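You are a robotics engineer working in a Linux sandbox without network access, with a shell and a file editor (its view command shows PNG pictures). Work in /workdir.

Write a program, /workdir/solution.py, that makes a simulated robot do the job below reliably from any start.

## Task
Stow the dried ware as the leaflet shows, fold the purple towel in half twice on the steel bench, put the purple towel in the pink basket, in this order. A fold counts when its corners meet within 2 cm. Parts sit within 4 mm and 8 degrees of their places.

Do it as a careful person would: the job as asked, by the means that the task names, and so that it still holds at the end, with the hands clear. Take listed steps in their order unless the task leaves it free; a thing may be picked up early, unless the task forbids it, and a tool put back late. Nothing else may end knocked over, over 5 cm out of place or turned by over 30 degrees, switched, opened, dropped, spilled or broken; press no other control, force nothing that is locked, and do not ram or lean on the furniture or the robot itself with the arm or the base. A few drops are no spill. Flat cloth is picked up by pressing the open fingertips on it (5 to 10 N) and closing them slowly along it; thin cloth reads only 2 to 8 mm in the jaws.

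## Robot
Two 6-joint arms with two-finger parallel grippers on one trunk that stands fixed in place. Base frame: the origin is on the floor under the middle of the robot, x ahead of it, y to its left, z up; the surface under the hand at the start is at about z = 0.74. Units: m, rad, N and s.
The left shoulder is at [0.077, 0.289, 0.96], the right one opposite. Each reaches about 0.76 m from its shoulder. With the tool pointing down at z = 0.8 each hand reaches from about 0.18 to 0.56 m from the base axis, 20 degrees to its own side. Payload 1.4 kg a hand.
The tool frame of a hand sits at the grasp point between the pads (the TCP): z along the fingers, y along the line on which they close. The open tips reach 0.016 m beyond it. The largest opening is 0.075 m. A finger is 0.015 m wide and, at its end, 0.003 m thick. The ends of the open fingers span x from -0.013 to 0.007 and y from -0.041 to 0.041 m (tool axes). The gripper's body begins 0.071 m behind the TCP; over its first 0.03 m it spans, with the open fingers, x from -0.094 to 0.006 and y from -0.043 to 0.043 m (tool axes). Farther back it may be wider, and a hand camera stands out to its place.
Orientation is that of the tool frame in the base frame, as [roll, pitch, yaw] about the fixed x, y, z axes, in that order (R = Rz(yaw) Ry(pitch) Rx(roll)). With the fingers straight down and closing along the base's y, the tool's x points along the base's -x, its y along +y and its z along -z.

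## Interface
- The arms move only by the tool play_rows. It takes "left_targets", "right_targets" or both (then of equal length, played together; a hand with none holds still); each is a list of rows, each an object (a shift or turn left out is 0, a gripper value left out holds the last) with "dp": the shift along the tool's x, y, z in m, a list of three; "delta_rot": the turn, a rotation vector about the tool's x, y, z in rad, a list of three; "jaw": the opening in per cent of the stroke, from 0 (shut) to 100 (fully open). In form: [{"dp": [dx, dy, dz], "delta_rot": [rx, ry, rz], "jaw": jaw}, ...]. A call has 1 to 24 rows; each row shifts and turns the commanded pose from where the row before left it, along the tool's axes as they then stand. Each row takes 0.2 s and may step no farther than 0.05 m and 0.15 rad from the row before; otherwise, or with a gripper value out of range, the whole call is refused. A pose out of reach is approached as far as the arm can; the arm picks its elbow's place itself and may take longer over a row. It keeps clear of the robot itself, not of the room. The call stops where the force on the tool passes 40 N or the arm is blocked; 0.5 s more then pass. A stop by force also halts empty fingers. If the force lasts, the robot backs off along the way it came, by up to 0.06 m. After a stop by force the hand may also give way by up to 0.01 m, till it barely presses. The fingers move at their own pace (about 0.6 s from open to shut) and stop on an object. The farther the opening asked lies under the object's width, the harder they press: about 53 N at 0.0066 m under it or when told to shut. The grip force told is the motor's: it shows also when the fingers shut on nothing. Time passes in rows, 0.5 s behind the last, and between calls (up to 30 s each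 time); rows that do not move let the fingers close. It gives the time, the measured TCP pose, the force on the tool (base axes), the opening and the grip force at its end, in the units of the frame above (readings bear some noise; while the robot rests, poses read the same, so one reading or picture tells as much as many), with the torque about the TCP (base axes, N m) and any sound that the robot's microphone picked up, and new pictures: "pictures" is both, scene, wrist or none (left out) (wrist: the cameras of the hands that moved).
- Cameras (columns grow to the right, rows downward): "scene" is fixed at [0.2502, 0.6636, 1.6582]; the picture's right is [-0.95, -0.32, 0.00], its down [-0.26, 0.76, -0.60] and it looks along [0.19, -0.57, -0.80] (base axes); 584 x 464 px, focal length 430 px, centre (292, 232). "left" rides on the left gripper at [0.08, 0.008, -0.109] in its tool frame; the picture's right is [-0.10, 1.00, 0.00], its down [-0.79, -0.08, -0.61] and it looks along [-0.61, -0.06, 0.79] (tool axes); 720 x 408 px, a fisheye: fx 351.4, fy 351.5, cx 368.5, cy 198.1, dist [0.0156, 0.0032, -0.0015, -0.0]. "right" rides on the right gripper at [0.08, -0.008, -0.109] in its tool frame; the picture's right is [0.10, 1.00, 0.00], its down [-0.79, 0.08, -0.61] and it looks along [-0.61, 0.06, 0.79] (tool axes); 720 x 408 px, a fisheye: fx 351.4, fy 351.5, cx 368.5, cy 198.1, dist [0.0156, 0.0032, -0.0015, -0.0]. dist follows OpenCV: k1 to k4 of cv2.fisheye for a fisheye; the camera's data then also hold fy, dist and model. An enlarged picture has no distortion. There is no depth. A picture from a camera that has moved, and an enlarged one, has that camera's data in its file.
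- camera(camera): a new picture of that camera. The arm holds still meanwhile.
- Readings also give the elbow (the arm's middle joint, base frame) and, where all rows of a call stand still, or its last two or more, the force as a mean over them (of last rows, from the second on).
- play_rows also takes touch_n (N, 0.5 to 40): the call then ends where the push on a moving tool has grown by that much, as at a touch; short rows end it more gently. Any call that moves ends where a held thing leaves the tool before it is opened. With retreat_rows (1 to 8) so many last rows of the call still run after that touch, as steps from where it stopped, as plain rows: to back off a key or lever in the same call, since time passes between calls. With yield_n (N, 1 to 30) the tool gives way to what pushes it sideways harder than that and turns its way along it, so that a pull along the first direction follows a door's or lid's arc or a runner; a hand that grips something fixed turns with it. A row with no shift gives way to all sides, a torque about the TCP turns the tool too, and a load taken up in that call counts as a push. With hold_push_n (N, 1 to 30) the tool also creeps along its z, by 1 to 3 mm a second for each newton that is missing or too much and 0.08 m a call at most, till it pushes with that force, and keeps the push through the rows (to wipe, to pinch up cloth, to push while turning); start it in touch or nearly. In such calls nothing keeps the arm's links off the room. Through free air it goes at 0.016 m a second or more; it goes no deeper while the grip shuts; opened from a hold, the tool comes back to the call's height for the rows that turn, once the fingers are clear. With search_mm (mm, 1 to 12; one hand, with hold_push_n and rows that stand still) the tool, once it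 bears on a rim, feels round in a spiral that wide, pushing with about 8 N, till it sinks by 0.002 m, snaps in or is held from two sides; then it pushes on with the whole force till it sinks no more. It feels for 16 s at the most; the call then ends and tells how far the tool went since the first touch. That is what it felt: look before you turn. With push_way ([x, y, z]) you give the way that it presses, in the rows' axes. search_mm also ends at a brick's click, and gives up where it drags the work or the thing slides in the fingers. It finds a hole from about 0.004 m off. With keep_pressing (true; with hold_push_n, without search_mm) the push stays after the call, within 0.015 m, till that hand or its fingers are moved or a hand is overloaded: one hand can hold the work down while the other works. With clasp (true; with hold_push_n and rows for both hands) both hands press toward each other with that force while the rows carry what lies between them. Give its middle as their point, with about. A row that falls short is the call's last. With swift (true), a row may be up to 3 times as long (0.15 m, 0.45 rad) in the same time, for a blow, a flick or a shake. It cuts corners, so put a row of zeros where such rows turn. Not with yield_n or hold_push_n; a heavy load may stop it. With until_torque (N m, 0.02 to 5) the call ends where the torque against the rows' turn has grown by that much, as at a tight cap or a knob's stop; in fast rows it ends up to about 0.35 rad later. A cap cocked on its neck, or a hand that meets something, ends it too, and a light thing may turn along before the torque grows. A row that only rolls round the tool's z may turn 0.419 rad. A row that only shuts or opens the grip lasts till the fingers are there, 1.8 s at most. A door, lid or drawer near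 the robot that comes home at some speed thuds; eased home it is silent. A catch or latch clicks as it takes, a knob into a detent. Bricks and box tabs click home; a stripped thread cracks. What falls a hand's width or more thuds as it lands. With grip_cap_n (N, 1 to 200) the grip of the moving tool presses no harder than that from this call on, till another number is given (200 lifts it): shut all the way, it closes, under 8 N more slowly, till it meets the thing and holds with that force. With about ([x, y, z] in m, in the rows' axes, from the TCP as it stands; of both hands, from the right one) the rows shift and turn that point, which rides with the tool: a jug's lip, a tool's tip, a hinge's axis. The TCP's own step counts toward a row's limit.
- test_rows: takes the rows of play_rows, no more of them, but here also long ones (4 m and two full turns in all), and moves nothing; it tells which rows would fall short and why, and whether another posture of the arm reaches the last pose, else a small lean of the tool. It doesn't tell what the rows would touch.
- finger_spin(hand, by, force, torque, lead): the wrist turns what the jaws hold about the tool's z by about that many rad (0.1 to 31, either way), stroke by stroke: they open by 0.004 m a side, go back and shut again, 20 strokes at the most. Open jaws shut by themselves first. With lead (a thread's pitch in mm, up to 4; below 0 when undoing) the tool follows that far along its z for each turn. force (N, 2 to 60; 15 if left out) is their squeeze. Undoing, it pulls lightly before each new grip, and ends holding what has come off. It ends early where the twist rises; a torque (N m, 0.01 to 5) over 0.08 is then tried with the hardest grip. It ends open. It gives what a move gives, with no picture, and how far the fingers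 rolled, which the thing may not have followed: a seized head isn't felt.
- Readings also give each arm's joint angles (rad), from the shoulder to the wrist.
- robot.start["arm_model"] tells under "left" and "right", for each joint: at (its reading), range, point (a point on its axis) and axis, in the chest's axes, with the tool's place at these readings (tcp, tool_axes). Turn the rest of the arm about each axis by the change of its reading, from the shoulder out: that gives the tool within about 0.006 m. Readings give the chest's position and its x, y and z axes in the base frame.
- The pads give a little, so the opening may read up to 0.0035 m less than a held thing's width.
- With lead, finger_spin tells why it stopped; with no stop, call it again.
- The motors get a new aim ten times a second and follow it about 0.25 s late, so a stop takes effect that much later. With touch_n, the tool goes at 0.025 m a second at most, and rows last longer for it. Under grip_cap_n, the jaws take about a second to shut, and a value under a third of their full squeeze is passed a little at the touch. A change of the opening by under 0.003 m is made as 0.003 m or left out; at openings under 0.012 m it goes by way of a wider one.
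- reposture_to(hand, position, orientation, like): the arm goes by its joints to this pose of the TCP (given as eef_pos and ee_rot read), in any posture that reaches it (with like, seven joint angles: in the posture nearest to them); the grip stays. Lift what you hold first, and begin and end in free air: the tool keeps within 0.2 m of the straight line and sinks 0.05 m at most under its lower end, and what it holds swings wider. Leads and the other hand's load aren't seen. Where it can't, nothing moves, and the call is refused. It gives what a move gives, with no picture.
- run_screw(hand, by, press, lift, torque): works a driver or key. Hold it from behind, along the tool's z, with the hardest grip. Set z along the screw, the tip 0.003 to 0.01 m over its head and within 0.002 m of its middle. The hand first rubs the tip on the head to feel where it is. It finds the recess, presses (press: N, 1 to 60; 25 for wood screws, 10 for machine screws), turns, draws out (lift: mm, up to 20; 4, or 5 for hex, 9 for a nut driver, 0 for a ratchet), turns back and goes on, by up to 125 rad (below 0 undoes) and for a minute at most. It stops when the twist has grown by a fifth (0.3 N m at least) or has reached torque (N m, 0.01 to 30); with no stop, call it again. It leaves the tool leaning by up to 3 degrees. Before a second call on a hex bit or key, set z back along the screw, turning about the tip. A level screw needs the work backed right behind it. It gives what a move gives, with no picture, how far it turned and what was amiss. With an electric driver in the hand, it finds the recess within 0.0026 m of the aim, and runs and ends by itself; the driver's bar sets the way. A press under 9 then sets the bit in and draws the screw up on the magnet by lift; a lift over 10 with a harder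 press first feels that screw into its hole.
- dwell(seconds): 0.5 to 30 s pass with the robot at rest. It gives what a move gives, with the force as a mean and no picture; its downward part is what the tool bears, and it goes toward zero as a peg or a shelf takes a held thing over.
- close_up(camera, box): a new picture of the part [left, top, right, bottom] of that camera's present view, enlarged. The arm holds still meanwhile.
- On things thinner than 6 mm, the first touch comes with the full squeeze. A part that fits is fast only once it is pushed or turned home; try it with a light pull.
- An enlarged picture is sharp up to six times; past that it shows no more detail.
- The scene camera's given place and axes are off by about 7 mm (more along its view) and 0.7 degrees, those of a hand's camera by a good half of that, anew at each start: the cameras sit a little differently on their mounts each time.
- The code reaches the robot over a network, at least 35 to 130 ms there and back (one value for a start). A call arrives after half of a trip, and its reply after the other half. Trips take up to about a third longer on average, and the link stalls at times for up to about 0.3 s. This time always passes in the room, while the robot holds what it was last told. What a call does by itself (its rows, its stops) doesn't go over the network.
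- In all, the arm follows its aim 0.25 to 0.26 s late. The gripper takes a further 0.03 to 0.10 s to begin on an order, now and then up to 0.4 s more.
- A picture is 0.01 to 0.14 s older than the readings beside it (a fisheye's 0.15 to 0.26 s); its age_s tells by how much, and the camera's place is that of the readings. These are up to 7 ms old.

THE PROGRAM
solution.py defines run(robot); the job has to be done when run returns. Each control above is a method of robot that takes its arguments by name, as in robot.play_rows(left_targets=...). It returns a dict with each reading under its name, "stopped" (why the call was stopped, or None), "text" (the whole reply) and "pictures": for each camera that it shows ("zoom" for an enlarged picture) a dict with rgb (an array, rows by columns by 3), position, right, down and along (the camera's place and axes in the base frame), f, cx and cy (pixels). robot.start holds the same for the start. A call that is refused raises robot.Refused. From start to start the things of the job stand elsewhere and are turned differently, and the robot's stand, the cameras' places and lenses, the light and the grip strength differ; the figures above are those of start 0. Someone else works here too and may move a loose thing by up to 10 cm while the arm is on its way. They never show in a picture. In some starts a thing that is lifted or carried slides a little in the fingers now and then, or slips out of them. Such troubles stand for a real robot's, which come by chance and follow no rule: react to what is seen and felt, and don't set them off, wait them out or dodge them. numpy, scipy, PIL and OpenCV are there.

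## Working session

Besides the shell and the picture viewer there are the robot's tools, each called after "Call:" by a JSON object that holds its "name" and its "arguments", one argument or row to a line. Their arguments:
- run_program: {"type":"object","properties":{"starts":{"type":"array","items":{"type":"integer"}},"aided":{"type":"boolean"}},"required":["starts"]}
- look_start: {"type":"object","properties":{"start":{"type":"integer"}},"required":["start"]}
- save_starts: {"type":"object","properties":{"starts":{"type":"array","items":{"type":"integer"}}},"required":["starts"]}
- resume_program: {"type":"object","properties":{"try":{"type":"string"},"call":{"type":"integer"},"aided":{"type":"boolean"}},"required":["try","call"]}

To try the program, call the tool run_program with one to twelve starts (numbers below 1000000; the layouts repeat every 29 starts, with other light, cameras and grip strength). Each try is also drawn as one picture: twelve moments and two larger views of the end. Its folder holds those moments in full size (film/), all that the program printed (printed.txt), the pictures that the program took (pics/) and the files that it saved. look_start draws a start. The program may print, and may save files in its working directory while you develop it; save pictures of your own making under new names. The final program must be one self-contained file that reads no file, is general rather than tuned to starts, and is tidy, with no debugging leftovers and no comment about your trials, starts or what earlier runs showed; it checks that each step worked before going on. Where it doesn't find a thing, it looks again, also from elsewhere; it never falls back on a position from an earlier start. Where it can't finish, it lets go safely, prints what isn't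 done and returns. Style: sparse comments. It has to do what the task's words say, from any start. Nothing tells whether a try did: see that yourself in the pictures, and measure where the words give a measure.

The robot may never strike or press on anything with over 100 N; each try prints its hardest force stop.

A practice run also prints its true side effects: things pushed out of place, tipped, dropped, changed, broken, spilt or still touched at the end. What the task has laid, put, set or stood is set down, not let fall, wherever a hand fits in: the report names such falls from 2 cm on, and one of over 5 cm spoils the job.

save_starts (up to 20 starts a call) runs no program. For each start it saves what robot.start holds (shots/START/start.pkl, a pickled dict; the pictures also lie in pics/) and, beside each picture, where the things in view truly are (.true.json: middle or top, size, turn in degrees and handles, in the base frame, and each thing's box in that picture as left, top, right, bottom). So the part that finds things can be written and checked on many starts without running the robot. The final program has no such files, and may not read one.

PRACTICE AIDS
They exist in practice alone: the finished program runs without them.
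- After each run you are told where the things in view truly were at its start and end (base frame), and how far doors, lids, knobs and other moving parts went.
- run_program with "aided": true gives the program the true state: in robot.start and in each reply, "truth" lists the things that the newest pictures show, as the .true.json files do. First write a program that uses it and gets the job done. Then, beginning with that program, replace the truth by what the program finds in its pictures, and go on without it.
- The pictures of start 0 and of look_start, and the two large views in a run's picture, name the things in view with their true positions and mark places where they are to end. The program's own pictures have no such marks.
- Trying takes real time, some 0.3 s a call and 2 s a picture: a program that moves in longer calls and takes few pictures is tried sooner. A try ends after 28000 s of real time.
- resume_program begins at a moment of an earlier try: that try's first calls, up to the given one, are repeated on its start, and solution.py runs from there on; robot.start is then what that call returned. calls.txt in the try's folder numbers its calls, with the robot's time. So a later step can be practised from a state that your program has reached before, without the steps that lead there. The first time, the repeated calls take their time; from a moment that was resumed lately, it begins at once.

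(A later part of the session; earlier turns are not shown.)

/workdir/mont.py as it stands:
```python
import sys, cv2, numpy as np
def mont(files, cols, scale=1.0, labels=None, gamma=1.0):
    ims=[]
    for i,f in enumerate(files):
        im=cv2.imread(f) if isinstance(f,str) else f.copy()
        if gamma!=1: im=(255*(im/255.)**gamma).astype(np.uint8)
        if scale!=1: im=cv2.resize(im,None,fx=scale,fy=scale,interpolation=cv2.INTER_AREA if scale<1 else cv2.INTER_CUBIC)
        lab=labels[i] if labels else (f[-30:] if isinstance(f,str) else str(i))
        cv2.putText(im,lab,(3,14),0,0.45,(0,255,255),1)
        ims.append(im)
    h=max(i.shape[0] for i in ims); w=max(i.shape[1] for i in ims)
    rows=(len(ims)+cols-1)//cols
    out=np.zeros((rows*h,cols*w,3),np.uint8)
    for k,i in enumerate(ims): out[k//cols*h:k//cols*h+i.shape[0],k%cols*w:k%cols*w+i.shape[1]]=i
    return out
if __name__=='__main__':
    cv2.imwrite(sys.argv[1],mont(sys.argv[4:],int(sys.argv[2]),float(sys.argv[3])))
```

```bash
cd /workdir; cat src/g_shape.py src/g_towel.py
```

```text
SIDE = 0.275
AHEAD, ASIDE = vec(1, 0, 0), vec(0, 1, 0)


def pink(rgb):
    r, g, b = np.moveaxis(cv2.GaussianBlur(rgb, (0, 0), 1).astype(np.float32) + 4, -1, 0)
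    return cv2.morphologyEx(((r > 1.35 * g) & (r > 1.1 * b) & (b > 0.95 * g) & (r > 45)).astype(np.uint8), cv2.MORPH_OPEN, np.ones((3, 3))) > 0


def straight(points):
    """The middle of some points, the direction from the first to the last, and how far they stray from that line."""
    middle = points.mean(0)
    way = np.linalg.svd(points - middle, full_matrices=False)[2][0]
    return middle, way * np.sign(way @ (points[-1] - points[0])), np.abs(np.cross(points - middle, way)[:, 2]).max()


def crossing(a, way_a, b, way_b):
    return a + way_a * np.cross(b - a, way_b)[2] / (np.cross(way_a, way_b)[2] + 1e-12)


class Corner:
    """A corner of an outline, with the edges that leave it clockwise and anticlockwise."""

    def __init__(self, shape, index):
        (a, self.back, stray_a), (b, self.forth, stray_b) = (
            straight(shape.outline.take(index + s * np.arange(5, 29), 0, mode="wrap")) for s in (-1, 1))
        self.index, self.p = index, crossing(a, self.back, b, self.forth)
        self.angle = np.degrees(np.arccos(np.clip(self.back @ self.forth, -1, 1)))
        self.blunt = np.linalg.norm(shape.outline - self.p, axis=1).min()
        self.stray = max(stray_a, stray_b)
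        self.raised = (np.linalg.norm(shape.disputed - self.p, axis=1) < 0.025).sum() * Shape.CELL ** 2 / 0.05
        self.doubt = abs(self.angle - 90) / 40 + (self.blunt + self.stray + self.raised) / 0.012


class Shape:
    """The patch of a colour on a level: what some pictures show in that colour, and none in another."""

    CELL, HALF = 0.001, 300

    def __init__(self, views, around, colour=purple, z=BENCH + 0.003):
        self.origin = at(around, z) - self.HALF * self.CELL * vec(1, 1, 0)
        cells = self.places(np.dstack(np.indices((2 * self.HALF,) * 2)))
        yes, no = np.zeros((2, *cells.shape[:2]), bool)
        for view in views:
            u = view.project(cells)
            seen = view.sees(u) & (sample(view.room, u) > 0)
            coloured = sample(colour(view.rgb).astype(np.float32), u) > 0.5
            yes, no = yes | (seen & coloured), no | (seen & ~coloured)
        patch = cv2.morphologyEx((yes & ~no).astype(np.uint8), cv2.MORPH_CLOSE, np.ones((3, 3)))
        outline = max(cv2.findContours(patch, cv2.RETR_EXTERNAL, cv2.CHAIN_APPROX_NONE)[0], key=cv2.contourArea, default=None)
        self.area = 0.0 if outline is None else cv2.contourArea(outline) * self.CELL ** 2
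        if self.area < 0.001:
            raise Again("it is not in view")
        filled = cv2.drawContours(np.zeros_like(patch), [outline], 0, 1, -1)
        self.middle = self.places(np.argwhere(filled).mean(0))
        self.disputed = self.places(np.argwhere(yes & no & (filled == 0)))
        outline = ndimage.gaussian_filter1d(outline[:, 0, ::-1].astype(float), 1.5, axis=0, mode="wrap")
        length = np.r_[0, np.linalg.norm(np.diff(outline, axis=0), axis=1).cumsum()]
        outline = np.c_[[np.interp(np.arange(0, length[-1]), length, v) for v in outline.T]].T
        self.sure = ndimage.maximum_filter(no, 5)[tuple(outline.round().astype(int).T)]
        self.outline = self.places(outline)

    def places(self, cells):
        return self.origin + self.CELL * cells @ np.eye(3)[:2]

    def corners(self):
        """The outline's outward corners, anticlockwise."""
        before, after = (unit(np.roll(self.outline, 22 * s, 0) - np.roll(self.outline, 3 * s, 0)) for s in (1, -1))
        bend = np.arctan2(np.cross(after, before)[:, 2], -(before * after).sum(1))
        peaks = (bend > 0.8) & (bend == ndimage.maximum_filter1d(bend, 31, mode="wrap"))
        peaks &= ndimage.minimum_filter1d(self.sure, 45, mode="wrap")
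        return [Corner(self, i) for i in np.flatnonzero(peaks)]

    def box(self):
        """The middle, axes and sides (the longer first) of the least rectangle around it."""
        middle, sides, angle = cv2.minAreaRect(self.outline[:, :2].astype(np.float32))
        return at(middle, BENCH), about(UP, angle + 90 * (sides[0] < sides[1])), np.sort(sides)[::-1]


CORNER_GAP, EDGE_GAP, LAYER = 0.035, 0.05, 0.009
HANG, BASKET_RIM, BASKET_FLOOR = 0.295, BENCH + 0.032, BENCH + 0.004


def tips(p, R):
    """The hand's pose that has the lower edge of the fingertips at p."""
    return p - R @ vec(np.clip(-0.025 * R[2, 0], -0.004, 0.004), 0, TIP), R


def trunk_gap(p, R):
    return hand_points(p, R, 0.03)[1][:, 0].min() - 0.185


def awkward(arm, p, R):
    """How ill a place of the fingertips suits an arm: above 3 it cannot be taken."""
    pose = tips(p, R)
    spare = arm.spare(*pose)
    return max(0, 0.3 - spare) + 9 * (spare < 0.08) - 150 * min(0, trunk_gap(*pose))


class Pinch:
    """A pinch across the hem, by a corner; the hem runs along, the side edge inward."""

    def __init__(self, arm, corner, inward, along, swing, lean):
        along = unit(along + np.cross(inward, UP) * np.sign(np.cross(inward, UP) @ along))
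        inward = unit(inward - along * (inward @ along))
        self.arm, self.swing, self.lean = arm, swing, lean
        self.p, self.R = at(corner, BENCH + 0.002) + 0.0125 * inward + 0.014 * along, tool(bearing(along) + swing, lean)
        # Where on the cloth the inner finger takes hold.
        inner = self.p - corner + about(UP, swing) @ inward * CORNER_GAP / 2
        self.depth, self.margin = inner @ inward, inner @ along
        self.cost = awkward(arm, self.p, self.R) + (swing / 35) ** 2 + abs(lean - 12) / 50


class Hem:
    """Two neighbouring corners; the left hand is for the first."""

    def __init__(self, shape, first, second):
        self.shape, self.corners = shape, (first, second)
        self.middle, chord = (first.p + second.p) / 2, first.p - second.p
        self.yaw = wrap(bearing(chord) - 90)
        length = (second.index - first.index) % len(shape.outline) * Shape.CELL
        self.doubt = (first.doubt + second.doubt + abs(length - SIDE) / 0.03 + abs(self.yaw) / 150
                      + 9 * (not 0.15 < np.linalg.norm(chord) < SIDE + 0.012))

    def pinches(self, arms, middle=None, spin=0.0, leans=(12, 2, 22)):
        """The best pinch for each hand, as the hem lies or after a slide."""
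        R, middle = about(UP, spin), self.middle if middle is None else middle
        return [min((Pinch(arm, middle + R @ (c.p - self.middle), *(R @ e for e in (c.back, c.forth)[::arm.sign]), swing, lean)
                     for swing in range(-30, 31, 10) for lean in leans), key=lambda pinch: pinch.cost)
                for arm, c in zip(arms, self.corners)]


class Cloth(Job):
    """Looking at cloth, and pinching, carrying and sliding it."""

    def __init__(self, room):
        super().__init__(room)
        middle = room.stand.point(0, -0.124, 0)
        self.far, self.lane = middle[0] - 0.125, float(np.clip(-0.09, middle[1] - 0.075, middle[1] + 0.075))
        self.last_seen = at(np.median(room.cloth, axis=0) if len(room.cloth) else (self.far - 0.15, self.lane), BENCH)

    def overlook(self, place):
        """Both hands look at a place, from its two sides."""
        paths = {}
        for arm in self.body.arms:
            p = vec(np.clip(place[0] + 0.04, 0.3, self.far - 0.03), np.clip(place[1], -0.3, 0.15) + 0.2 * arm.sign, 0.96)
            paths[arm] = [arm.leaned(at(arm.p, max(arm.p[2], 0.9)), arm.R), arm.leaned(p, tool(-45 * arm.sign), 0.1)]
        self.body.move({arm: path[:1] for arm, path in paths.items()})
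        self.body.move({arm: path[1:] for arm, path in paths.items()}, jaw=0, rest=3)
        return [self.room.look(arm) for arm in self.body.arms]

    def see(self):
        """The towel's whole outline."""
        sweep = [vec(x, self.lane + y, BENCH) for y in (0, 0.25, -0.25) for x in (0.3, self.far)]
        for place in [self.last_seen, *sweep]:
            views = []
            with suppress(Again):
                for _ in range(3):
                    views += self.overlook(place)
                    shape = Shape(views, place)
                    if shape.sure.mean() > 0.97:
                        self.last_seen = shape.middle
                        keep('see', self, views, shape)
                        return shape
                    place = shape.outline[~shape.sure].mean(0)
        raise GiveUp("the towel was not found")

    def corner_near(self, views, p, within, above=0.0):
        corner = min(Shape(views, p, z=BENCH + 0.003 + above).corners(), key=lambda c: dist(c.p, p) + 0.005 * c.doubt, default=None)
        keep('corner', self, views, Shape(views, p))
        if corner is None or dist(corner.p, p) > within:
            raise Again("a corner is not where it should be")
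        return corner

    def hover(self, places, gap):
        """places: {arm: (fingertips' place, axes)}. Brings the open hands near them, and looks."""
        poses = {arm: tips(p + 0.03 * UP - 0.04 * R[:, 2], R) for arm, (p, R) in places.items()}
        self.body.move({arm: [arm.leaned(at(p, 0.88), R, 0.1), (p, R)] for arm, (p, R) in poses.items()}, jaw=gap, rest=3)
        return [self.room.look(arm) for arm in places]

    def press(self, places, thick, push):
        """Sets the open fingertips on the cloth; gives the options that keep them pressed."""
        body, poses = self.body, {arm: tips(p + (0.012 + thick) * UP, R) for arm, (p, R) in places.items()}
        body.move({arm: [pose] for arm, pose in poses.items()}, step=0.02, rest=1)
        for arm, pose in poses.items():
            body.trim(arm, *pose, 0.0015, 1)
        body.move({arm: [(arm.goal()[0] - (0.012 + 0.7 * thick) * UP, None)] for arm in poses}, step=0.005)
        options = {"hold_push_n": push, "push_way": unit(sum(-R[2] for _, R in places.values())).tolist()}
        body.play({arm: [{}] * 4 for arm in poses}, **options)
        return options

    def pinch(self, places, thick=0.0, push=6, drift=0 * UP):
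        """Presses, and closes the fingers slowly along the cloth; the hand follows by drift per metre of gap."""
        options = self.press(places, thick, push)
        for _ in range(4):
            gap = max(arm.gap for arm in places)
            with suppress(Again):
                self.body.grip(list(places), 0, int(gap / 0.004) + 1, drift * gap, **options)
                break
        tlog('pinched', self.body.reply, self.room)

    def held_at(self, arm, p, R):
        """The pose with the fingertips at p, leaned no more than reach and trunk need."""
        poses = (tips(p, about(ASIDE, tilt) @ R) for tilt in range(0, 41, 4))
        pose = next((pose for pose in poses if trunk_gap(*pose) > 0), tips(p, R))
        for _ in range(2):
            pose = tips(p, arm.leaned(*pose, 0.07)[1])
        return pose

    def carry(self, paths, exact=False, **options):
        """paths: {arm: [(fingertips' place, axes), ...]}."""
        paths = {arm: [self.held_at(arm, *pose) for pose in path] for arm, path in paths.items()}
        self.body.move(paths, **{"step": 0.02, "jaw": 0, "rest": 1, **options})
        if exact: tlog('  carried', self.body.reply, self.room)
        if min(arm.gap for arm in paths) < 0.0008:
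            raise Again("the towel is not in the fingers")
        for arm in paths if exact else ():
            self.body.trim(arm, *paths[arm][-1], 0.002, 1)

    def let_go(self, arms, gap, by, sweep=0 * UP):
        """Opens while the hands shift, so that the held edge has room to fall, and lifts them."""
        self.body.grip(arms, gap, 8, by)
        tlog('  opened', self.body.reply, self.room)
        self.body.move({arm: [(arm.goal()[0] + sweep + 0.003 * UP, None), (arm.goal()[0] + sweep + 0.05 * UP, None)]
                        for arm in arms}, step=0.01)

    def slide(self, start, end, spin):
        """Presses the open fingertips on the towel, and moves and turns it on the bench."""
        start, end = at(start, BENCH + 0.003), at(end, BENCH + 0.003)
        cost, arm, facing, lean = min(
            ((awkward(arm, start, tool(facing, lean)) + awkward(arm, end, tool(facing + spin, lean)) + lean / 100, arm, facing, lean)
             for arm in self.body.arms for facing in range(-135, 136, 15) for lean in (0, 12, 24)), key=lambda way: way[0])
        log('slide', start, end, spin, cost, arm.side, facing, lean)
        if cost > 3:
            raise Again("the towel is out of reach")
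        self.park(self.other(arm))
        self.travel(arm, *tips(start + 0.07 * UP, tool(facing, lean)), jaw=OPEN)
        options = self.press({arm: (start, tool(facing, lean))}, 0.0, 5)
        tlog('  pressed', self.body.reply, self.room)
        self.body.go(arm, at(tips(end, tool(facing + spin, lean))[0], arm.goal()[0][2]), tool(facing + spin, lean), step=0.01, angle=0.06, rest=1, **options)
        self.body.shift(arm, 0.07 * UP, step=0.015)
        self.last_seen = end


class Folding(Cloth):
    """Spreads and folds the towel, and puts it in the basket."""

    def hem_of(self, shape):
        corners = [c for c in shape.corners() if c.doubt < 1.5]
        hem = min((Hem(shape, a, b) for a, b in product(corners, corners) if a is not b), key=lambda h: h.doubt, default=None)
        log('   hems', sorted(round(float(Hem(shape, a, b).doubt), 2) for a, b in product(corners, corners) if a is not b)[:3])
        return hem if hem and hem.doubt < 4 else None

    def arrange(self, hem):
        """Slides the towel to where both hands can take its hem."""
        places = [(vec(x, self.lane + y, BENCH), spin) for x in (0.3, 0.32) for y in (-0.03, 0, 0.03)
                  for spin in np.arange(-30, 31, 10) - hem.yaw]
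        middle, spin = min(places, key=lambda o: sum(p.cost for p in hem.pinches(self.body.arms, *o, (12,)))
                           + 2 * dist(o[0], hem.middle) + abs(o[1]) / 200)
        end = middle + about(UP, spin) @ (hem.shape.middle - hem.middle)
        self.slide(hem.shape.middle, end, np.clip(spin, -90, 90))

    def lay_out(self, pinches):
        """Hangs the towel by its hem and lays half of it down; gives the two corners that lie."""
        hang = {p.arm: (vec(self.far, self.lane + (SIDE / 2 - p.margin - 0.001) * p.arm.sign, BENCH + HANG),
                        tool(-90 * p.arm.sign + np.clip(p.swing, -10, 10), 15)) for p in pinches}
        self.carry({p.arm: [(p.p + 0.01 * UP, p.R), (p.p + 0.03 * UP, p.R)] for p in pinches}, step=0.01)
        self.carry({p.arm: [(p.p + vec(0.03, 0, 0.07), p.R), (at((p.p + top) / 2, 0.93), blend((top, p.R), (top, R), 0.5)[1])]
                    for p, (top, R) in zip(pinches, hang.values())}, step=0.025, rest=0)
        for _ in range(2):
            self.carry({arm: [(top - 0.04 * AHEAD, R), (top, R)] for arm, (top, R) in hang.items()}, step=0.025, rest=5)
            self.carry({arm: [(at(top, BENCH + 0.006) + vec(-0.252 * np.sin(t), 0, 0.25 * np.cos(t)), R)
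                              for t in np.radians([8, 22, 36, 50, 64])] for arm, (top, R) in hang.items()}, rest=3)
            views = [self.room.snap(arm) for arm in hang]
            with suppress(Again):
                a, b = (self.corner_near(views, vec(self.far - 0.065, self.lane + SIDE / 2 * arm.sign, BENCH), 0.06) for arm in hang)
                log('   far', a.p, b.p, round(a.doubt, 2), round(b.doubt, 2), dist(a.p, b.p))
                if abs(dist(a.p, b.p) - SIDE) < 0.01 and max(a.doubt, b.doubt) < 1.3:
                    return a.p, b.p
        raise Again("the towel does not lie flat")

    def first_fold(self, hem):
        arms, pinches = self.body.arms, hem.pinches(self.body.arms)
        log('   pinches', [(p.swing, p.lean, round(float(p.cost), 2)) for p in pinches])
        if max(p.cost for p in pinches) > 0.8:
            return self.arrange(hem)
        views = self.hover({p.arm: (p.p, p.R) for p in pinches}, CORNER_GAP)
        for view, corner in zip(views, hem.corners):
            seen = self.corner_near([view], corner.p, 0.012).p
            log('   hover', ((seen - corner.p) * 1e3).round(1))
            corner.p = (corner.p + seen) / 2
        pinches = hem.pinches(arms)
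        self.pinch({p.arm: (p.p, p.R) for p in pinches})
        ends = self.lay_out(pinches)
        side = unit(ends[0] - ends[1])
        way, paths = np.cross(side, UP), {}
        for p, end in zip(pinches, ends):
            end = at(end, BENCH + 0.014) - (p.depth + 0.002) * way + (TUNE['y1'] - p.margin * p.arm.sign) * side
            paths[p.arm] = [(end - 0.108 * (1 - np.sin(t)) * way + 0.078 * np.cos(t) * UP, p.arm.R) for t in np.radians([0, 25, 50, 70, 90])]
        self.carry(paths, True)
        self.let_go(arms, 0.045, 0.021 * way)
        self.last_seen = (ends[0] + ends[1]) / 2 - SIDE / 4 * way

    def second_fold(self, shape):
        """The right hand folds the left end over the right one."""
        arm, (middle, axes, _) = self.body.right, shape.box()
        across = axes[:, 0] * -np.sign(axes[1, 0])
        way, corners = np.cross(UP, across), shape.corners()
        left, right = (min(corners, key=lambda c: dist(c.p, middle + SIDE / 4 * way + s * SIDE / 2 * across)).p for s in (-1, 1))
        EDGE_GAP, AL, R0, R1 = TUNE['gap'], TUNE['al'], TUNE['r0'], TUNE['r1']
        start = at(left, BENCH + 0.003) - AL * way + (EDGE_GAP / 2 + TUNE['in']) * across
        rolled = lambda roll: about(-way, roll) @ tool(bearing(way), TUNE['lean'])
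        log('   fold2', left, right, bearing(way), awkward(arm, start, rolled(R0)))
        self.park(self.other(arm))
        view, = self.hover({arm: (start, rolled(R0))}, EDGE_GAP)
        seen = self.corner_near([view], left, 0.025, LAYER).p
        log('   hover', ((seen - left) * 1e3).round(1))
        if abs((seen - left) @ across) > 0.008:
            raise Again("the towel was moved")
        self.pinch({arm: (start, rolled(R0))}, 0.005, TUNE['push'], TUNE['dr'] * across)
        if arm.gap < 0.0037:
            self.body.grip([arm], EDGE_GAP, 10, 0.002 * UP)
            raise Again("only one layer is in the fingers")
        start = at(arm.p + TIP * arm.R[:, 2], BENCH)

        def arc(target, angles):
            pleat = SIDE - (target - start) @ across
            end = at(target, BENCH + TUNE['z2']) - (AL + TUNE['x2']) * way - (pleat + TUNE['y2']) * across
            log('   pleat', pleat)
            return [(start + (end - start) * (1 - np.cos(t)) / 2 + 0.095 * np.sin(t) * UP, rolled(R0 + (R1 - R0) * t / np.pi))
                    for t in np.radians(angles)]

        right = right - 0.4 * EDGE_GAP * across
        self.carry({arm: arc(right, [15, 35, 60, 90])}, step=0.015, rest=3)
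        with suppress(Again):
            right = self.corner_near([self.room.snap(arm)], right, 0.03, LAYER).p
        self.carry({arm: arc(right, [120, 145, 165, 180])}, True, step=0.013)
        self.let_go([arm], TUNE['g2'], TUNE['b2'] * across + TUNE['u2'] * UP, TUNE['s2'] * across)
        self.last_seen = middle + SIDE / 4 * across

    def folds_in(self, shape):
        """How often the outline says that the towel is folded in half."""
        _, _, (long, short) = shape.box()
        log('   box', shape.box()[0], round(bearing(shape.box()[1][:, 0])), long, short, 'fill %.3f' % (shape.area / long / short))
        if shape.area < 0.9 * long * short or abs(short - 0.139) > 0.012:
            return 0
        return 1 if abs(long - SIDE) < 0.015 else 2 if long < 0.155 else 0

    def find_basket(self):
        """The basket's middle, and the heading of its sides."""
        arm = self.body.left
        for x, y in product((0.03, -0.15), (0.22, 0.05, 0.35)):
            place, views = self.room.stand.point(x, y, BASKET_RIM - BENCH), []
            with suppress(Again):
                for aside in (0, 15, -15):
                    views += filter(None, [self.view_of(arm, place, aside, 0.4)])
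                    shape = Shape(views, place, pink, BASKET_RIM)
                    place, axes, sides = shape.box()
                    keep('basket', self, views, shape)
                    log('   basket', place, bearing(axes[:, 0]), sides, shape.sure.mean())
                    if shape.sure.mean() > 0.8 and sides[1] > 0.18:
                        return place, (bearing(axes[:, 0]) + 45) % 90 - 45
        raise GiveUp("the basket was not found")

    def stow(self, shape, basket, heading_there):
        """Takes the folded towel by a pleat across its middle, and sets it down in the basket."""
        arm, body, (middle, axes, _) = self.body.left, self.body, shape.box()
        facing, start, end = bearing(axes[:, 0]) % 90 - 180, at(middle, BENCH + 0.008), at(basket, BASKET_FLOOR + 0.01)
        facing += 90 * (facing < -135)
        lean = min(range(24, 46, 2), key=lambda t: awkward(arm, start, tool(facing, t)) + awkward(arm, end, tool(heading_there, t)) + t / 30)
        R, there = tool(facing, lean), tool(heading_there, lean)
        log('   stow', start, facing, lean, awkward(arm, start, R), awkward(arm, end, there))
        self.park(self.other(arm))
        self.hover({arm: (start, R)}, OPEN)
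        self.pinch({arm: (start, R)}, 0.01, 8)
        high, lane = BENCH + 0.095, min(start[0], self.far - 0.08)
        self.carry({arm: [(start + 0.02 * UP, R), (at(start, high), R)]}, step=0.012)
        if TUNE.get('dry'):
            end, there = at(vec(0.38, self.lane + 0.03, 0), BENCH + 0.01), tool(-10, lean)
            self.carry({arm: [(at(end, high), there)]}, angle=0.08)
        else:
            self.carry({arm: [(vec(lane, (start[1] + end[1]) / 2, high), tool((facing + heading_there) / 2, lean)),
                              (vec(end[0] - 0.16, end[1], high), there), (at(end, high), there)]}, angle=0.08, rest=3)
        self.carry({arm: [(end, there)]}, True, step=0.01)
        body.grip([arm], OPEN, 12)
        body.move({arm: [(arm.goal()[0] + 0.03 * UP, None), (arm.goal()[0] + 0.06 * UP - 0.04 * there[:, 2], None)]}, step=0.01)
        self.last_seen = end

    def put_down(self):
        """After a mishap: lowers what is in the fingers, and lets go."""
        arms = [arm for arm in self.body.arms if 0.0008 < arm.gap < 0.015]
        for arm in self.body.arms:
            arm.aim = arm.read_pose()
        if arms:
            with suppress(Again):
                self.carry({arm: [(vec(max(arm.p[0] - 0.7 * (arm.p[2] - BENCH), 0.26), arm.p[1], BENCH + 0.012), arm.R)] for arm in arms})
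        with suppress(Again):
            self.let_go([arm for arm in self.body.arms if arm.p[2] < 0.9] or self.body.arms, 0.04, 0.003 * UP)

    def run(self):
        basket = (vec(.68, .3, 0), 0) if TUNE.get('dry') else self.find_basket()
        for _ in range(TUNE.get('tries', 14)):
            shape = self.see()
            folds = self.folds_in(shape)
            try:
                if folds == 2:
                    return TUNE.get('nostow') or self.stow(shape, *basket)
                if folds == 1:
                    self.second_fold(shape)
                    if TUNE.get('nostow'): return
                elif hem := self.hem_of(shape):
                    self.first_fold(hem)
                else:
                    break
            except Again as why:
                log('   AGAIN', why)
                self.put_down()
        raise GiveUp("the towel could not be folded")
```

```bash
cd /workdir; cat src/dev.py e3.py tl.sh fin.py; cat src/d_room.py
```

```text
import pickle, os, time
np.set_printoptions(precision=4,suppress=True,linewidth=200)
LOGF=open('log.txt','w')
def log(*a):
    print(*a,file=LOGF,flush=True)
def state(b,tag='',arms=None):
    for a in arms or b.arms:
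        p,R=a.pose; g=a.goal()
        log('%6.1f'%b.reply['time_s'],tag,a.side[0],p,'err',np.round((p-g[0])*1000,1),np.round(np.degrees(turn_of(R@g[1].T)),1),'F',a.force,'gap',a.gap,b.reply[a.side+'_grip_force'],b.reply['stopped'] or '')
def things(rep,name): return [t for t in rep.get('truth',[]) if name in t['name']]
class Tape:
    "records every call, so that a run can be replayed offline"
    def __init__(s,robot): s.r=robot; s.start=robot.start; s.calls=[]; s.Refused=robot.Refused; s.truth={}
    def __getattr__(s,name):
        def f(**k):
            r=getattr(s.r,name)(**k); s.calls.append((name,k,dict(r,pictures={c:dict(p,rgb=None) for c,p in r.get('pictures',{}).items()}))); s.last=r
            if r.get('stopped'): log('   STOP',name,r['stopped'])
            return r
        return f
    def save(s): pickle.dump((s.start,s.calls),open('tape.pkl','wb'))
def szoom(robot,P,w):
    c=Camera(robot.start['pictures']['scene'])
    u,v=c.project(P); w=w*c.f[0]/np.linalg.norm(P-c.p); h=w*464/584
    u=np.clip(u,w/2,584-w/2); v=np.clip(v,h/2,464-h/2)
    return robot.close_up(camera='scene',box=[int(u-w/2),int(v-h/2),int(u+w/2),int(v+h/2)])
def wzoom(room,view,P,w):
    u,v=view.project(P); h=min(w,400); u=np.clip(u,w/2,720-w/2); v=np.clip(v,h/2,408-h/2)
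    return View(room.robot.close_up(camera=view.arm.side,box=[int(u-w/2),int(v-h/2),int(u+w/2),int(v+h/2)])['pictures']['zoom'],view.arm)
def report(room):
    for a in room.body.arms:
        log(a.side,'off',np.degrees(a.x[:6]).round(2),'foot',(a.x[6:9]*1e3).round(1),np.degrees(a.x[9:11]).round(2),'mount',(a.x[11:14]*1e3).round(1),np.degrees(a.x[14:17]).round(2),'sag',np.degrees(a.x[17:]).round(2))
    log(' '.join(v.arm.side[0]+':'+''.join(t.kind.name[0] for t in v.marks) for v in room.views))
    log([(t.kind.name,*np.round(t.p[:2]*1e3).astype(int).tolist()) for t in room.things])
STANDXY=[]
def tr(rep,kind,near):
    for t in things(rep,'stand'): STANDXY[:]=[vec(*t['centre'][:2],.74)+(0,.1247,0)]
    T=things(rep,{'bowl':'bowl','small basin':'small nest','large basin':'large nest'}[kind.name])
    if T and STANDXY:
        T=sorted(T,key=lambda t:np.linalg.norm(vec(*t['centre'])-near-(0,0,.2)) if dist(t['centre'],near)<.12 else 9)[:1]
        log('   TRUE',[(np.round((vec(*t['centre'])-STANDXY[0])*1e3,1).tolist(),t['tilt']) for t in T])

def tru(rep,last=2):
    for t in things(rep,'stand'): STANDXY[:]=[vec(*t['centre'][:2],.74)+(0,.1247,0)]
    T=[t for t in rep.get('truth',[]) if ('bowl' in t['name'] or 'basin' in t['name']) and STANDXY and dist(t['centre'],STANDXY[0])<.03]
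    T.sort(key=lambda t:t['centre'][2]+(-.02 if 'large' in t['name'] else -.01 if 'small' in t['name'] else 0))
    return ' '.join('%s(%.0f %.0f %.0f|%d)'%(t['name'][0].upper(),*((vec(*t['centre'])-STANDXY[0])*1e3-(0,0,t['size'][2]*500)),t['tilt']) for t in T[-last:])
def checkpoint(name,robot,obj):
    room=obj if isinstance(obj,Room) else obj.room; r=room.robot
    room.robot=room.body.robot=room.body.left.robot=room.body.right.robot=None
    for v in room.views: v.shed()
    import types,sys
    class P(pickle.Pickler):
        def persistent_id(s,o):
            if isinstance(o,(type,Kind)):
                for k,v in G.items():
                    if v is o: return k
    P(open(name+'.ck','wb')).dump(obj); log('checkpoint',name,len(robot.calls))
    room.robot=room.body.robot=room.body.left.robot=room.body.right.robot=r
def restore(path,robot):
    class U(pickle.Unpickler):
        def persistent_load(s,k): return G[k]
    obj=U(open(path,'rb')).load(); room=obj if isinstance(obj,Room) else obj.room
    room.robot=room.body.robot=room.body.left.robot=room.body.right.robot=robot
    return obj
G=globals()
def lnear(rep,p):
    T=things(rep,'ladle'); return min(T,key=lambda t:np.linalg.norm(vec(*t['centre'])-p)) if T else None
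def ltru(rep,p):
    t=lnear(rep,p); return t and '(%.0f %.0f %.0f) yaw %d tilt %d'%(*(vec(*t['centre'])*1e3),t['yaw'],t['tilt'])
LCENTRE=vec(.09,0,.009)
def lerr(rep,l):
    t=lnear(rep,l.point(*LCENTRE))
    return t and 'err%s yaw %d/%d tilt %d/%.0f'%(((l.point(*LCENTRE)-t['centre'])*1e3).round(0),t['yaw'],bearing(l.R[:,0]),t['tilt'],np.degrees(np.arccos((l.R@CUP_AXES)[2,2])))
def htru(rep):
    for t in things(rep,'stand'): STANDXY[:]=[vec(*t['centre'][:2],.74)+(0,.1247,0)]
    return ' '.join('(%.0f %.0f %.0f|%d,%d)'%(*((vec(*t['centre'])-STANDXY[0])*1e3),t['yaw'],t['tilt']) for t in things(rep,'ladle') if t['centre'][2]>.82)
def variant(tag):
    i=0
    while True:
        try: os.mkdir('/workdir/var/%s_%d'%(tag,i)); return i
        except FileExistsError: i+=1
def towel(rep,room):
    for t in things(rep,'stand'): STANDXY[:]=[vec(*t['centre'][:2],.74)+(0,.1242,0)]
    T=things(rep,'towel')
    if T: return np.array(T[0]['own_corners'])+at(room.stand.p-STANDXY[0],0),T[0]
    return None,None
def tlog(tag,rep,room):
    c,t=towel(rep,room)
    log('%6.1f'%room.body.reply['time_s'],tag,t and ' | '.join('%.0f %.0f %.0f'%tuple((p-(0,0,.74))*1e3) for p in c)+' open %.2f top %.0f'%(t['lies_open'],(t['top_z']-.74)*1e3),'gap',*['%.1f'%(a.gap*1e3) for a in room.body.arms]); return c
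def resumed(robot,path):
    room=restore(path,robot); b=room.body; b.take(robot.start)
    for a in b.arms: a.aim=a.read_pose()
    STANDXY[:]=[room.sxy]; return room
def tipzoom(room,arm,w=260,name=None):
    cam=Camera(dict(rgb=np.zeros((408,720,3)),f=351.4,cx=360,cy=204,dist=[.0156,.0032,-.0015,0]),*arm.camera_in_hand()); u,v=cam.project(vec(0,0,.012))
    return room.robot.close_up(camera=arm.side,box=[int(u-w/2),int(max(0,v-w/2)),int(u+w/2),int(max(0,v-w/2)+w)])
TUNE={}; SHOTS=[]
def keep(tag,job,views,shape):
    c=tlog(tag,job.room.robot.last,job.room) if tag=='see' else towel(job.room.robot.last,job.room)[0]
    if tag=='see' and c is not None: log('   GAPS',gaps(c))
    SHOTS.append([dict(tag=tag,data=dict(v.data,rgb=cv2.imencode('.png',v.rgb)[1]),p=v.p,R=v.R,hand=v.hand,gap=v.gap,truth=c,around=shape.middle) for v in views])
def gaps(c):
    d=np.linalg.norm((c[:,None]-c)[...,:2],axis=2)
    return ' '.join('%s%s(%.0f %.0f %.0f)'%('ABCD'[i],'ABCD'[j],*((c[j]-c[i])*1e3)) for i in range(4) for j in range(i+1,4) if d[i,j]<.07)
def run(robot):
  robot=Tape(robot); T0=time.time(); TUNE.update(dry=1,tries=6,nostow=0); V=variant('e41')
  TUNE.update({'lean':34,'push':8,'dr':0,'x2':0,'y2':.009,'z2':.024,'g2':.04,'b2':0,'u2':.012,'s2':.035,'r1':-55,'gap':.048,'in':-.003,'r0':4})
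  TUNE.update(y1=[-.001,-.004][V%2],al=[.022,.016][V//2%2],lean=[34,26][V//4%2])
  log(V,TUNE)
  try:
    b=Robot(robot); room=Room(b); room.survey(); job=Folding(room)
    for c in robot.calls: towel(c[2],room)
    room.sxy=STANDXY[0]; checkpoint('room',robot,room)
    job.run(); job.folds_in(job.see())
  except (Again,GiveUp) as e: log('END',e,b.reply['text'][b.reply['text'].find('hand out')-6:][:200])
  finally: log('wall',time.time()-T0,'cpu',time.process_time()); robot.save(); pickle.dump(SHOTS,open('shots.pkl','wb'))
#!/bin/bash
# towel logs of the last batch, from the far-corner line on
n=${1:-$(ls runs | tail -1 | cut -c1-3)}
for d in $(for x in runs/${n}_*; do echo "$(head -1 $x/log.txt | cut -d' ' -f1) $x"; done | sort -n | cut -d' ' -f2); do echo "== $d $(head -1 $d/log.txt | cut -c1-3)"; sed -n '/ far /,$p' $d/log.txt | grep -v -E "^   (box|far|fold2|hover|hems|pinches|pleat|stow)|  opened|  carried|^wall" | sed -e 's/ open 0\.[0-9]*//' | cut -c8-130; done; date
import sys,cv2,glob,numpy as np
from mont import mont
n=sys.argv[1] if len(sys.argv)>1 else sorted(glob.glob('runs/*'))[-1][5:8]
ims=[];L=[]
for d in sorted(glob.glob(f'runs/{n}_*'),key=lambda d:open(d+'/log.txt').read().split()[0].zfill(3)):
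    for side in sys.argv[2:] or ['left']:
        f=sorted(glob.glob(f'{d}/pics/*_{side}.png'))[-1]; im=cv2.imread(f); b,g,r=im.astype(int).transpose(2,0,1); m=(b>1.25*g)&(r>1.05*g)&(b>r)&(b>50)
        ys,xs=np.nonzero(m); c=cv2.getRectSubPix(im,(190,190),(int(np.median(xs)),int(np.median(ys))) if len(xs) else (360,200)); ims.append((255*(c/255.)**.7).astype(np.uint8)[::-1,::-1]); L.append(open(d+'/log.txt').read().split()[0]+' '+d[9:])
cv2.imwrite('v/a.png',mont(ims,4,1.5,labels=L))


WARE = {BOWL: BOWLS, LARGE_BASIN: 1, SMALL_BASIN: 1}
SURE = {BOWL: 0.62, SMALL_BASIN: 0.42, LARGE_BASIN: 0.42}
CLEAR = {BOWL: 0.47, SMALL_BASIN: 0.21, LARGE_BASIN: 0.21, LADLE: 0.25}
STANDING, ASKEW = vec(0.004, 0.004, 0.001, 0.015, 0.015, 1e-5), vec(0.004, 0.004, 0.005, 0.08, 0.08, 1e-5)


def hand_points(p, R, gap):
    """Points on a hand's outside: those of the fingers, and those of its body and camera."""
    finger = np.array([[0, 3, 16], [6, 7, -12], [-22, 5, -12], [8, 17, -40], [-38, 12, -40], [8, 24, -68], [-50, 22, -68]]) * 1e-3
    body = [(x, y, z) for x in (0.006, -0.045, -0.094) for y in (-0.05, 0, 0.05) for z in (-0.07, -0.11)]
    body += [(x, y, z) for x in (0.05, 0.098) for y in (-0.024, 0.024) for z in (-0.095, -0.135)]
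    body += [(x, y, z) for x in (-0.005, -0.085) for y in (-0.04, 0.04) for z in (-0.17, -0.24)]
    fingers = np.concatenate([(finger + vec(0, gap / 2, 0)) * (1, s, 1) for s in (1, -1)])
    return p + fingers @ R.T, p + np.array(body) @ R.T


class Room:
    """What the cameras have shown: things that stand still serve as landmarks for the arms' calibration."""

    def __init__(self, body):
        self.body, self.robot = body, body.robot
        self.views, self.things = [], []
        self.fixed, self.stand, self.left_bound = 0, None, np.inf
        self.cloth = np.zeros((0, 2))

    def all_of(self, kind):
        return [t for t in self.things if t.kind is kind]

    def snap(self, arm):
        return View(self.robot.camera(camera=arm.side)["pictures"][arm.side], arm)

    def mark(self, view, reach, others=()):
        others = [*self.things, *others]
        for thing in self.things:
            view.marks.pop(thing, None)
            if thing.landmark and np.linalg.norm(thing.p - view.p) < 0.8:
                marks, count = view.trace(thing, reach, others)
                close = (np.abs(view.misfit(thing, marks)[0]) < 0.5 * reach).sum()
                if close >= max(8, 0.45 * count):
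                    view.marks[thing] = marks

    def take_in(self, view, doubt=0.02, others=()):
        """Adds a picture: finds where it was taken from, and improves the calibration by it."""
        view.align([t for t in self.things if t.landmark and np.linalg.norm(t.p - view.p) < 0.8], [*self.things, *others], doubt)
        self.mark(view, 3, others)
        for old in self.views[:-3] if self.fixed else ():
            old.shed()
        self.views = self.views[:self.fixed] + self.views[self.fixed:][-30:] + [view]
        adjust(self.views, (30, 10, 3, 1) if doubt > 0.03 else (6, 2))
        self.mark(view, 2, others)
        adjust(self.views, (1,))
        view.arm.slack = view.x
        return view

    def look(self, arm, others=()):
        return self.take_in(self.snap(arm), others=others)

    def locate(self, view, kind, around, span=0.14):
        """A vessel that is not on the list, at or near a place, as this picture shows it; or None."""
        seen = Thing(kind, around, spread=STANDING)
        if view.polish(seen, self.things) > CLEAR[kind] and seen.tilt < 3.5 and self.free(seen.p, 0.09):
            return seen
        for _, guess in view.spot(kind, at(around, BENCH + 0.01), span, LOOSE, self.things, heights=(0.01, 0.01), most=5):
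            seen = Thing(kind, guess.p, guess.R, ASKEW)
            if self.free(seen.p, 0.09) and view.polish(seen, self.things) > CLEAR[kind]:
                return seen
        return None

    def ground(self, p, radius):
        """The height of the flat support under a disc; None if the disc lies over an edge or the towel."""
        if len(self.cloth) and np.linalg.norm(self.cloth - p[:2], axis=1).min() < radius + 0.015:
            return None
        plates = [(t, vec(0, 0, 0), vec(0.17, 0.16), TRAY_FLOOR) for t in self.all_of(TRAY)]
        for thing, middle, half, z in [*plates, (self.stand, vec(0, -0.1245, 0), vec(0.098, 0.2225), BENCH + 0.005)]:
            beyond = (np.abs((p - thing.p) @ thing.R - middle)[:2] - half).max()
            if beyond < radius + 0.004:
                return z if beyond < -radius - 0.012 else None
        return BENCH

    def clearance(self, points, skip=()):
        """About how far the nearest of these points stays from the bench and what stands on it."""
        gaps = [points[:, 2] - BENCH - 0.008, np.maximum(points[:, 0] - 0.11, np.abs(points[:, 1]) - 0.24),
                self.left_bound - points[:, 1]]
        for thing in self.things:
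            if thing.kind.radius and thing not in skip:
                gaps.append(np.maximum(np.linalg.norm((points - thing.p)[:, :2], axis=1) - thing.kind.radius,
                                       points[:, 2] - thing.p[2] - thing.kind.height))
        local = (points - self.stand.p) @ self.stand.R
        for a, b in (*POSTS, RAIL, *PEGS):
            t = ((local - a) @ (b - a) / ((b - a) @ (b - a))).clip(0, 1)
            gaps.append(np.linalg.norm(local - a - t[:, None] * (b - a), axis=1) - 0.015)
        return np.min(gaps)

    def find_fingers(self, view):
        """The fingers' outline tells how the camera sits on its mount."""
        arm, fingers = view.arm, Thing(FINGERS, np.zeros(3))
        fingers.outline = finger_outline(view.gap)
        if not any(v.arm is arm for v in self.views):
            trials = grid(*[(0.0135, 0.0015)] * 3)
            arm.x[11:14] -= trials[view.votes(fingers, trials, 2).argmax(), :3] @ view.hand[1]
            view.update()
        view.marks[fingers] = view.trace(fingers, 3)[0]
        view.mask()

    def explore(self, view):
        """Takes in a picture of an arm that is not calibrated yet, and the bowls that it shows."""
        count = sum(v.arm is view.arm and len(v.marks) > 1 for v in self.views)
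        self.find_fingers(view)
        if count:
            self.take_in(view, (0.08, 0.06, 0.045)[min(count, 3) - 1])
        else:
            self.views.append(view)
        if len(self.all_of(BOWL)) < BOWLS or not count:
            for share, seen in view.spot(BOWL, at(view.p + 0.25 * view.R[:, 2], TRAY_FLOOR), 0.35, LOOSE, self.things,
                                         step=0.008, heights=(0.02, 0.02)):
                seen = Thing(BOWL, seen.p, seen.R, ASKEW)
                if (share > 0.7 and np.linalg.norm(seen.p - view.p) < 0.5 and self.free(seen.p, 0.11)
                        and view.polish(seen, self.things) > CLEAR[BOWL]):
                    marks = view.trace(seen, 2, self.things)[0]
                    self.things.append(Thing(BOWL, at(seen.p, TRAY_FLOOR)))
                    view.marks[self.things[-1]] = marks
            adjust(self.views, (30, 10, 3, 1))
        view.maps = {}
        return [t for t in view.marks if t.kind is BOWL]

    def free(self, places, room):
        out = np.ones(np.shape(places)[:-1], bool)
        for thing in self.things:
            if thing.kind.discs:
                out &= np.linalg.norm((places - thing.p)[..., :2], axis=-1) > room
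        return out

    def vote(self, views, kind, around, span, step=0.006, turns=None, R=None, room=0.0):
        """The best place for a thing by several pictures, fitted to them; with its agreement."""
        thing = Thing(kind, at(around, kind.foot), R, ROUND if turns is None else ON_BENCH)
        trials = grid((span[0], step), (span[1], step), None, None, None, turns)
        trials = trials[self.free(thing.p + trials[:, :3], room)]
        places, score = thing.p + trials[:, :3], np.zeros(len(trials))
        for view in views:
            near = np.linalg.norm(places - view.p, axis=1) < 0.6
            near &= view.sees(view.project(places), -1000 * np.abs(kind.outline[:, :2]).max())
            if near.any():
                score[near] += np.maximum(view.votes(thing, trials[near], 4, 32) - 0.25, 0)
        best = 0.0, np.zeros(6)
        for _ in range(3):
            thing.x = thing.mean = trials[score.argmax()]
            score[np.linalg.norm(trials[:, :2] - thing.x[:2], axis=1) < 2.5 * step] = 0
            best = max(best, (self.refit(views, thing), thing.x), key=lambda f: f[0])
        share, thing.x = best
        thing.mean = thing.x * (1, 1, 0, 0, 0, 1)
        return thing, share

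    def refit(self, views, thing, reaches=(10, 6, 3, 2)):
        """Fits one thing to several pictures; gives the share of its visible outline that agrees."""
        views = [v for v in views if np.linalg.norm(thing.p - v.p) < 0.6]
        for reach in reaches:
            traced = [(v, v.trace(thing, reach, self.things)[0]) for v in views]
            for _ in range(2):
                sums = [v.normal_equations(thing, marks, 0.6 * reach) for v, marks in traced]
                A, b = sum(s[0] for s in sums) + np.zeros((6, 6)), sum(s[1] for s in sums) + np.zeros(6)
                T = thing.twists * thing.spread
                thing.x = thing.x - thing.spread * np.linalg.solve(
                    T.T @ A @ T + np.eye(6), T.T @ b + (thing.x - thing.mean) / thing.spread)
        return self.agreement(views, thing)

    def agreement(self, views, thing):
        shares = np.array([v.agreement(thing, self.things) for v in views if np.linalg.norm(thing.p - v.p) < 0.6] + [(0, 0.1)])
        return shares[:, 0] @ shares[:, 1] / max(shares[:, 1].sum(), 0.6)

    def forget(self, thing):
        self.things.remove(thing)
        for view in self.views:
            view.marks.pop(thing, None)

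    def take_stock(self):
        """Drops what was wrongly taken for a bowl, and seeks missing ware in the pictures so far."""
        for bowl in self.all_of(BOWL):
            if self.agreement(self.views, bowl) < 0.45:
                self.forget(bowl)
        for kind, count in WARE.items():
            while len(self.all_of(kind)) < count and self.seek(kind, (0.4, -0.1), (0.26, 0.66), SURE[kind], room=0.115):
                pass
        return all(len(self.all_of(kind)) >= count for kind, count in WARE.items())

    def settle(self):
        for reach in (3, 2):
            for view in self.views:
                self.mark(view, reach)
            adjust(self.views, (reach / 2,) * 2)

    def vantage(self, arm, target, R, distance=0.3, above=20):
        """A hand's pose from which its camera sees the target just over the fingertips."""
        ray = vec(-np.sin(np.radians(38 - above)), 0, np.cos(np.radians(38 - above)))
        return target - R @ (arm.mount[0] + distance * ray), R

    def seek(self, kind, around, span, least, views=None, **search):
        """Adds a thing if the pictures so far show it clearly."""
        thing, share = self.vote(views or self.views, kind, around, span, **search)
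        if share < least:
            return None
        self.things.append(thing)
        self.settle()
        return thing

    def ware_middle(self, arm):
        places = [t.p for t in self.things if t.kind.discs and t.p[1] * arm.sign > 0]
        return at(np.mean(places, axis=0), BENCH + 0.04) if places else None

    def tour(self, poses):
        self.body.move({arm: [pose] for arm, pose in poses.items()}, rest=3, jaw=OPEN)
        for arm in poses:
            self.explore(self.snap(arm))

    def survey(self):
        """Finds the ware, the trays and the stand, and calibrates both arms on them."""
        left, right = arms = self.body.arms
        for places in (((0.25, 0.24), (0.22, -0.46)), ((0.3, 0.33), (0.2, -0.58)), ((0.3, 0.15), (0.3, -0.35))):
            poses = {arm: (at(p, 0.98), tool()) for arm, p in zip(arms, places) if self.ware_middle(arm) is None}
            if poses:
                self.tour(poses)
        if any(self.ware_middle(arm) is None for arm in arms):
            raise GiveUp("no bowls were found")
        for tilt, roll, distance in ((22, -75, 0.29), (8, 35, 0.33), (20, -20, 0.3)):
            middles = {arm: self.ware_middle(arm) for arm in arms}
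            self.tour({arm: self.vantage(arm, p, tool(arm.azimuth(p), tilt, roll * arm.sign), distance)
                       for arm, p in middles.items()})
            self.take_stock()
        for arm in arms:
            self.seek(TRAY, self.ware_middle(arm), (0.12, 0.12), 0.6, [v for v in self.views if v.arm is arm],
                      step=0.008, turns=(0.2, 0.05))
        middle = (self.ware_middle(left)[1] + self.ware_middle(right)[1]) / 2
        self.tour({arm: (vec(0.37, middle + 0.17 * arm.sign, 0.96), tool(-20 * arm.sign, 15)) for arm in arms})
        ring, share = self.vote(self.views[-4:], RING, (0.6, middle), (0.15, 0.3), room=0.12)
        if share < 0.5:
            raise GiveUp("the stand was not found")
        self.stand = self.seek(STAND, ring.p, (0.003, 0.003), 0.3, step=0.003, turns=(0.3, 0.01))
        self.fixed = len(self.views)
        self.left_bound = max(t.p[1] for t in self.all_of(BOWL)) + 0.095
        cloth = np.concatenate([v.on_level(np.argwhere(purple(v.rgb)[::4, ::4])[:, ::-1] * 4, BENCH + 0.01)[:, :2]
                                for v in self.views[-2:]])
        self.cloth = cloth[np.linalg.norm(cloth - np.median(cloth, axis=0), axis=1) < 0.22] if len(cloth) else cloth
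```

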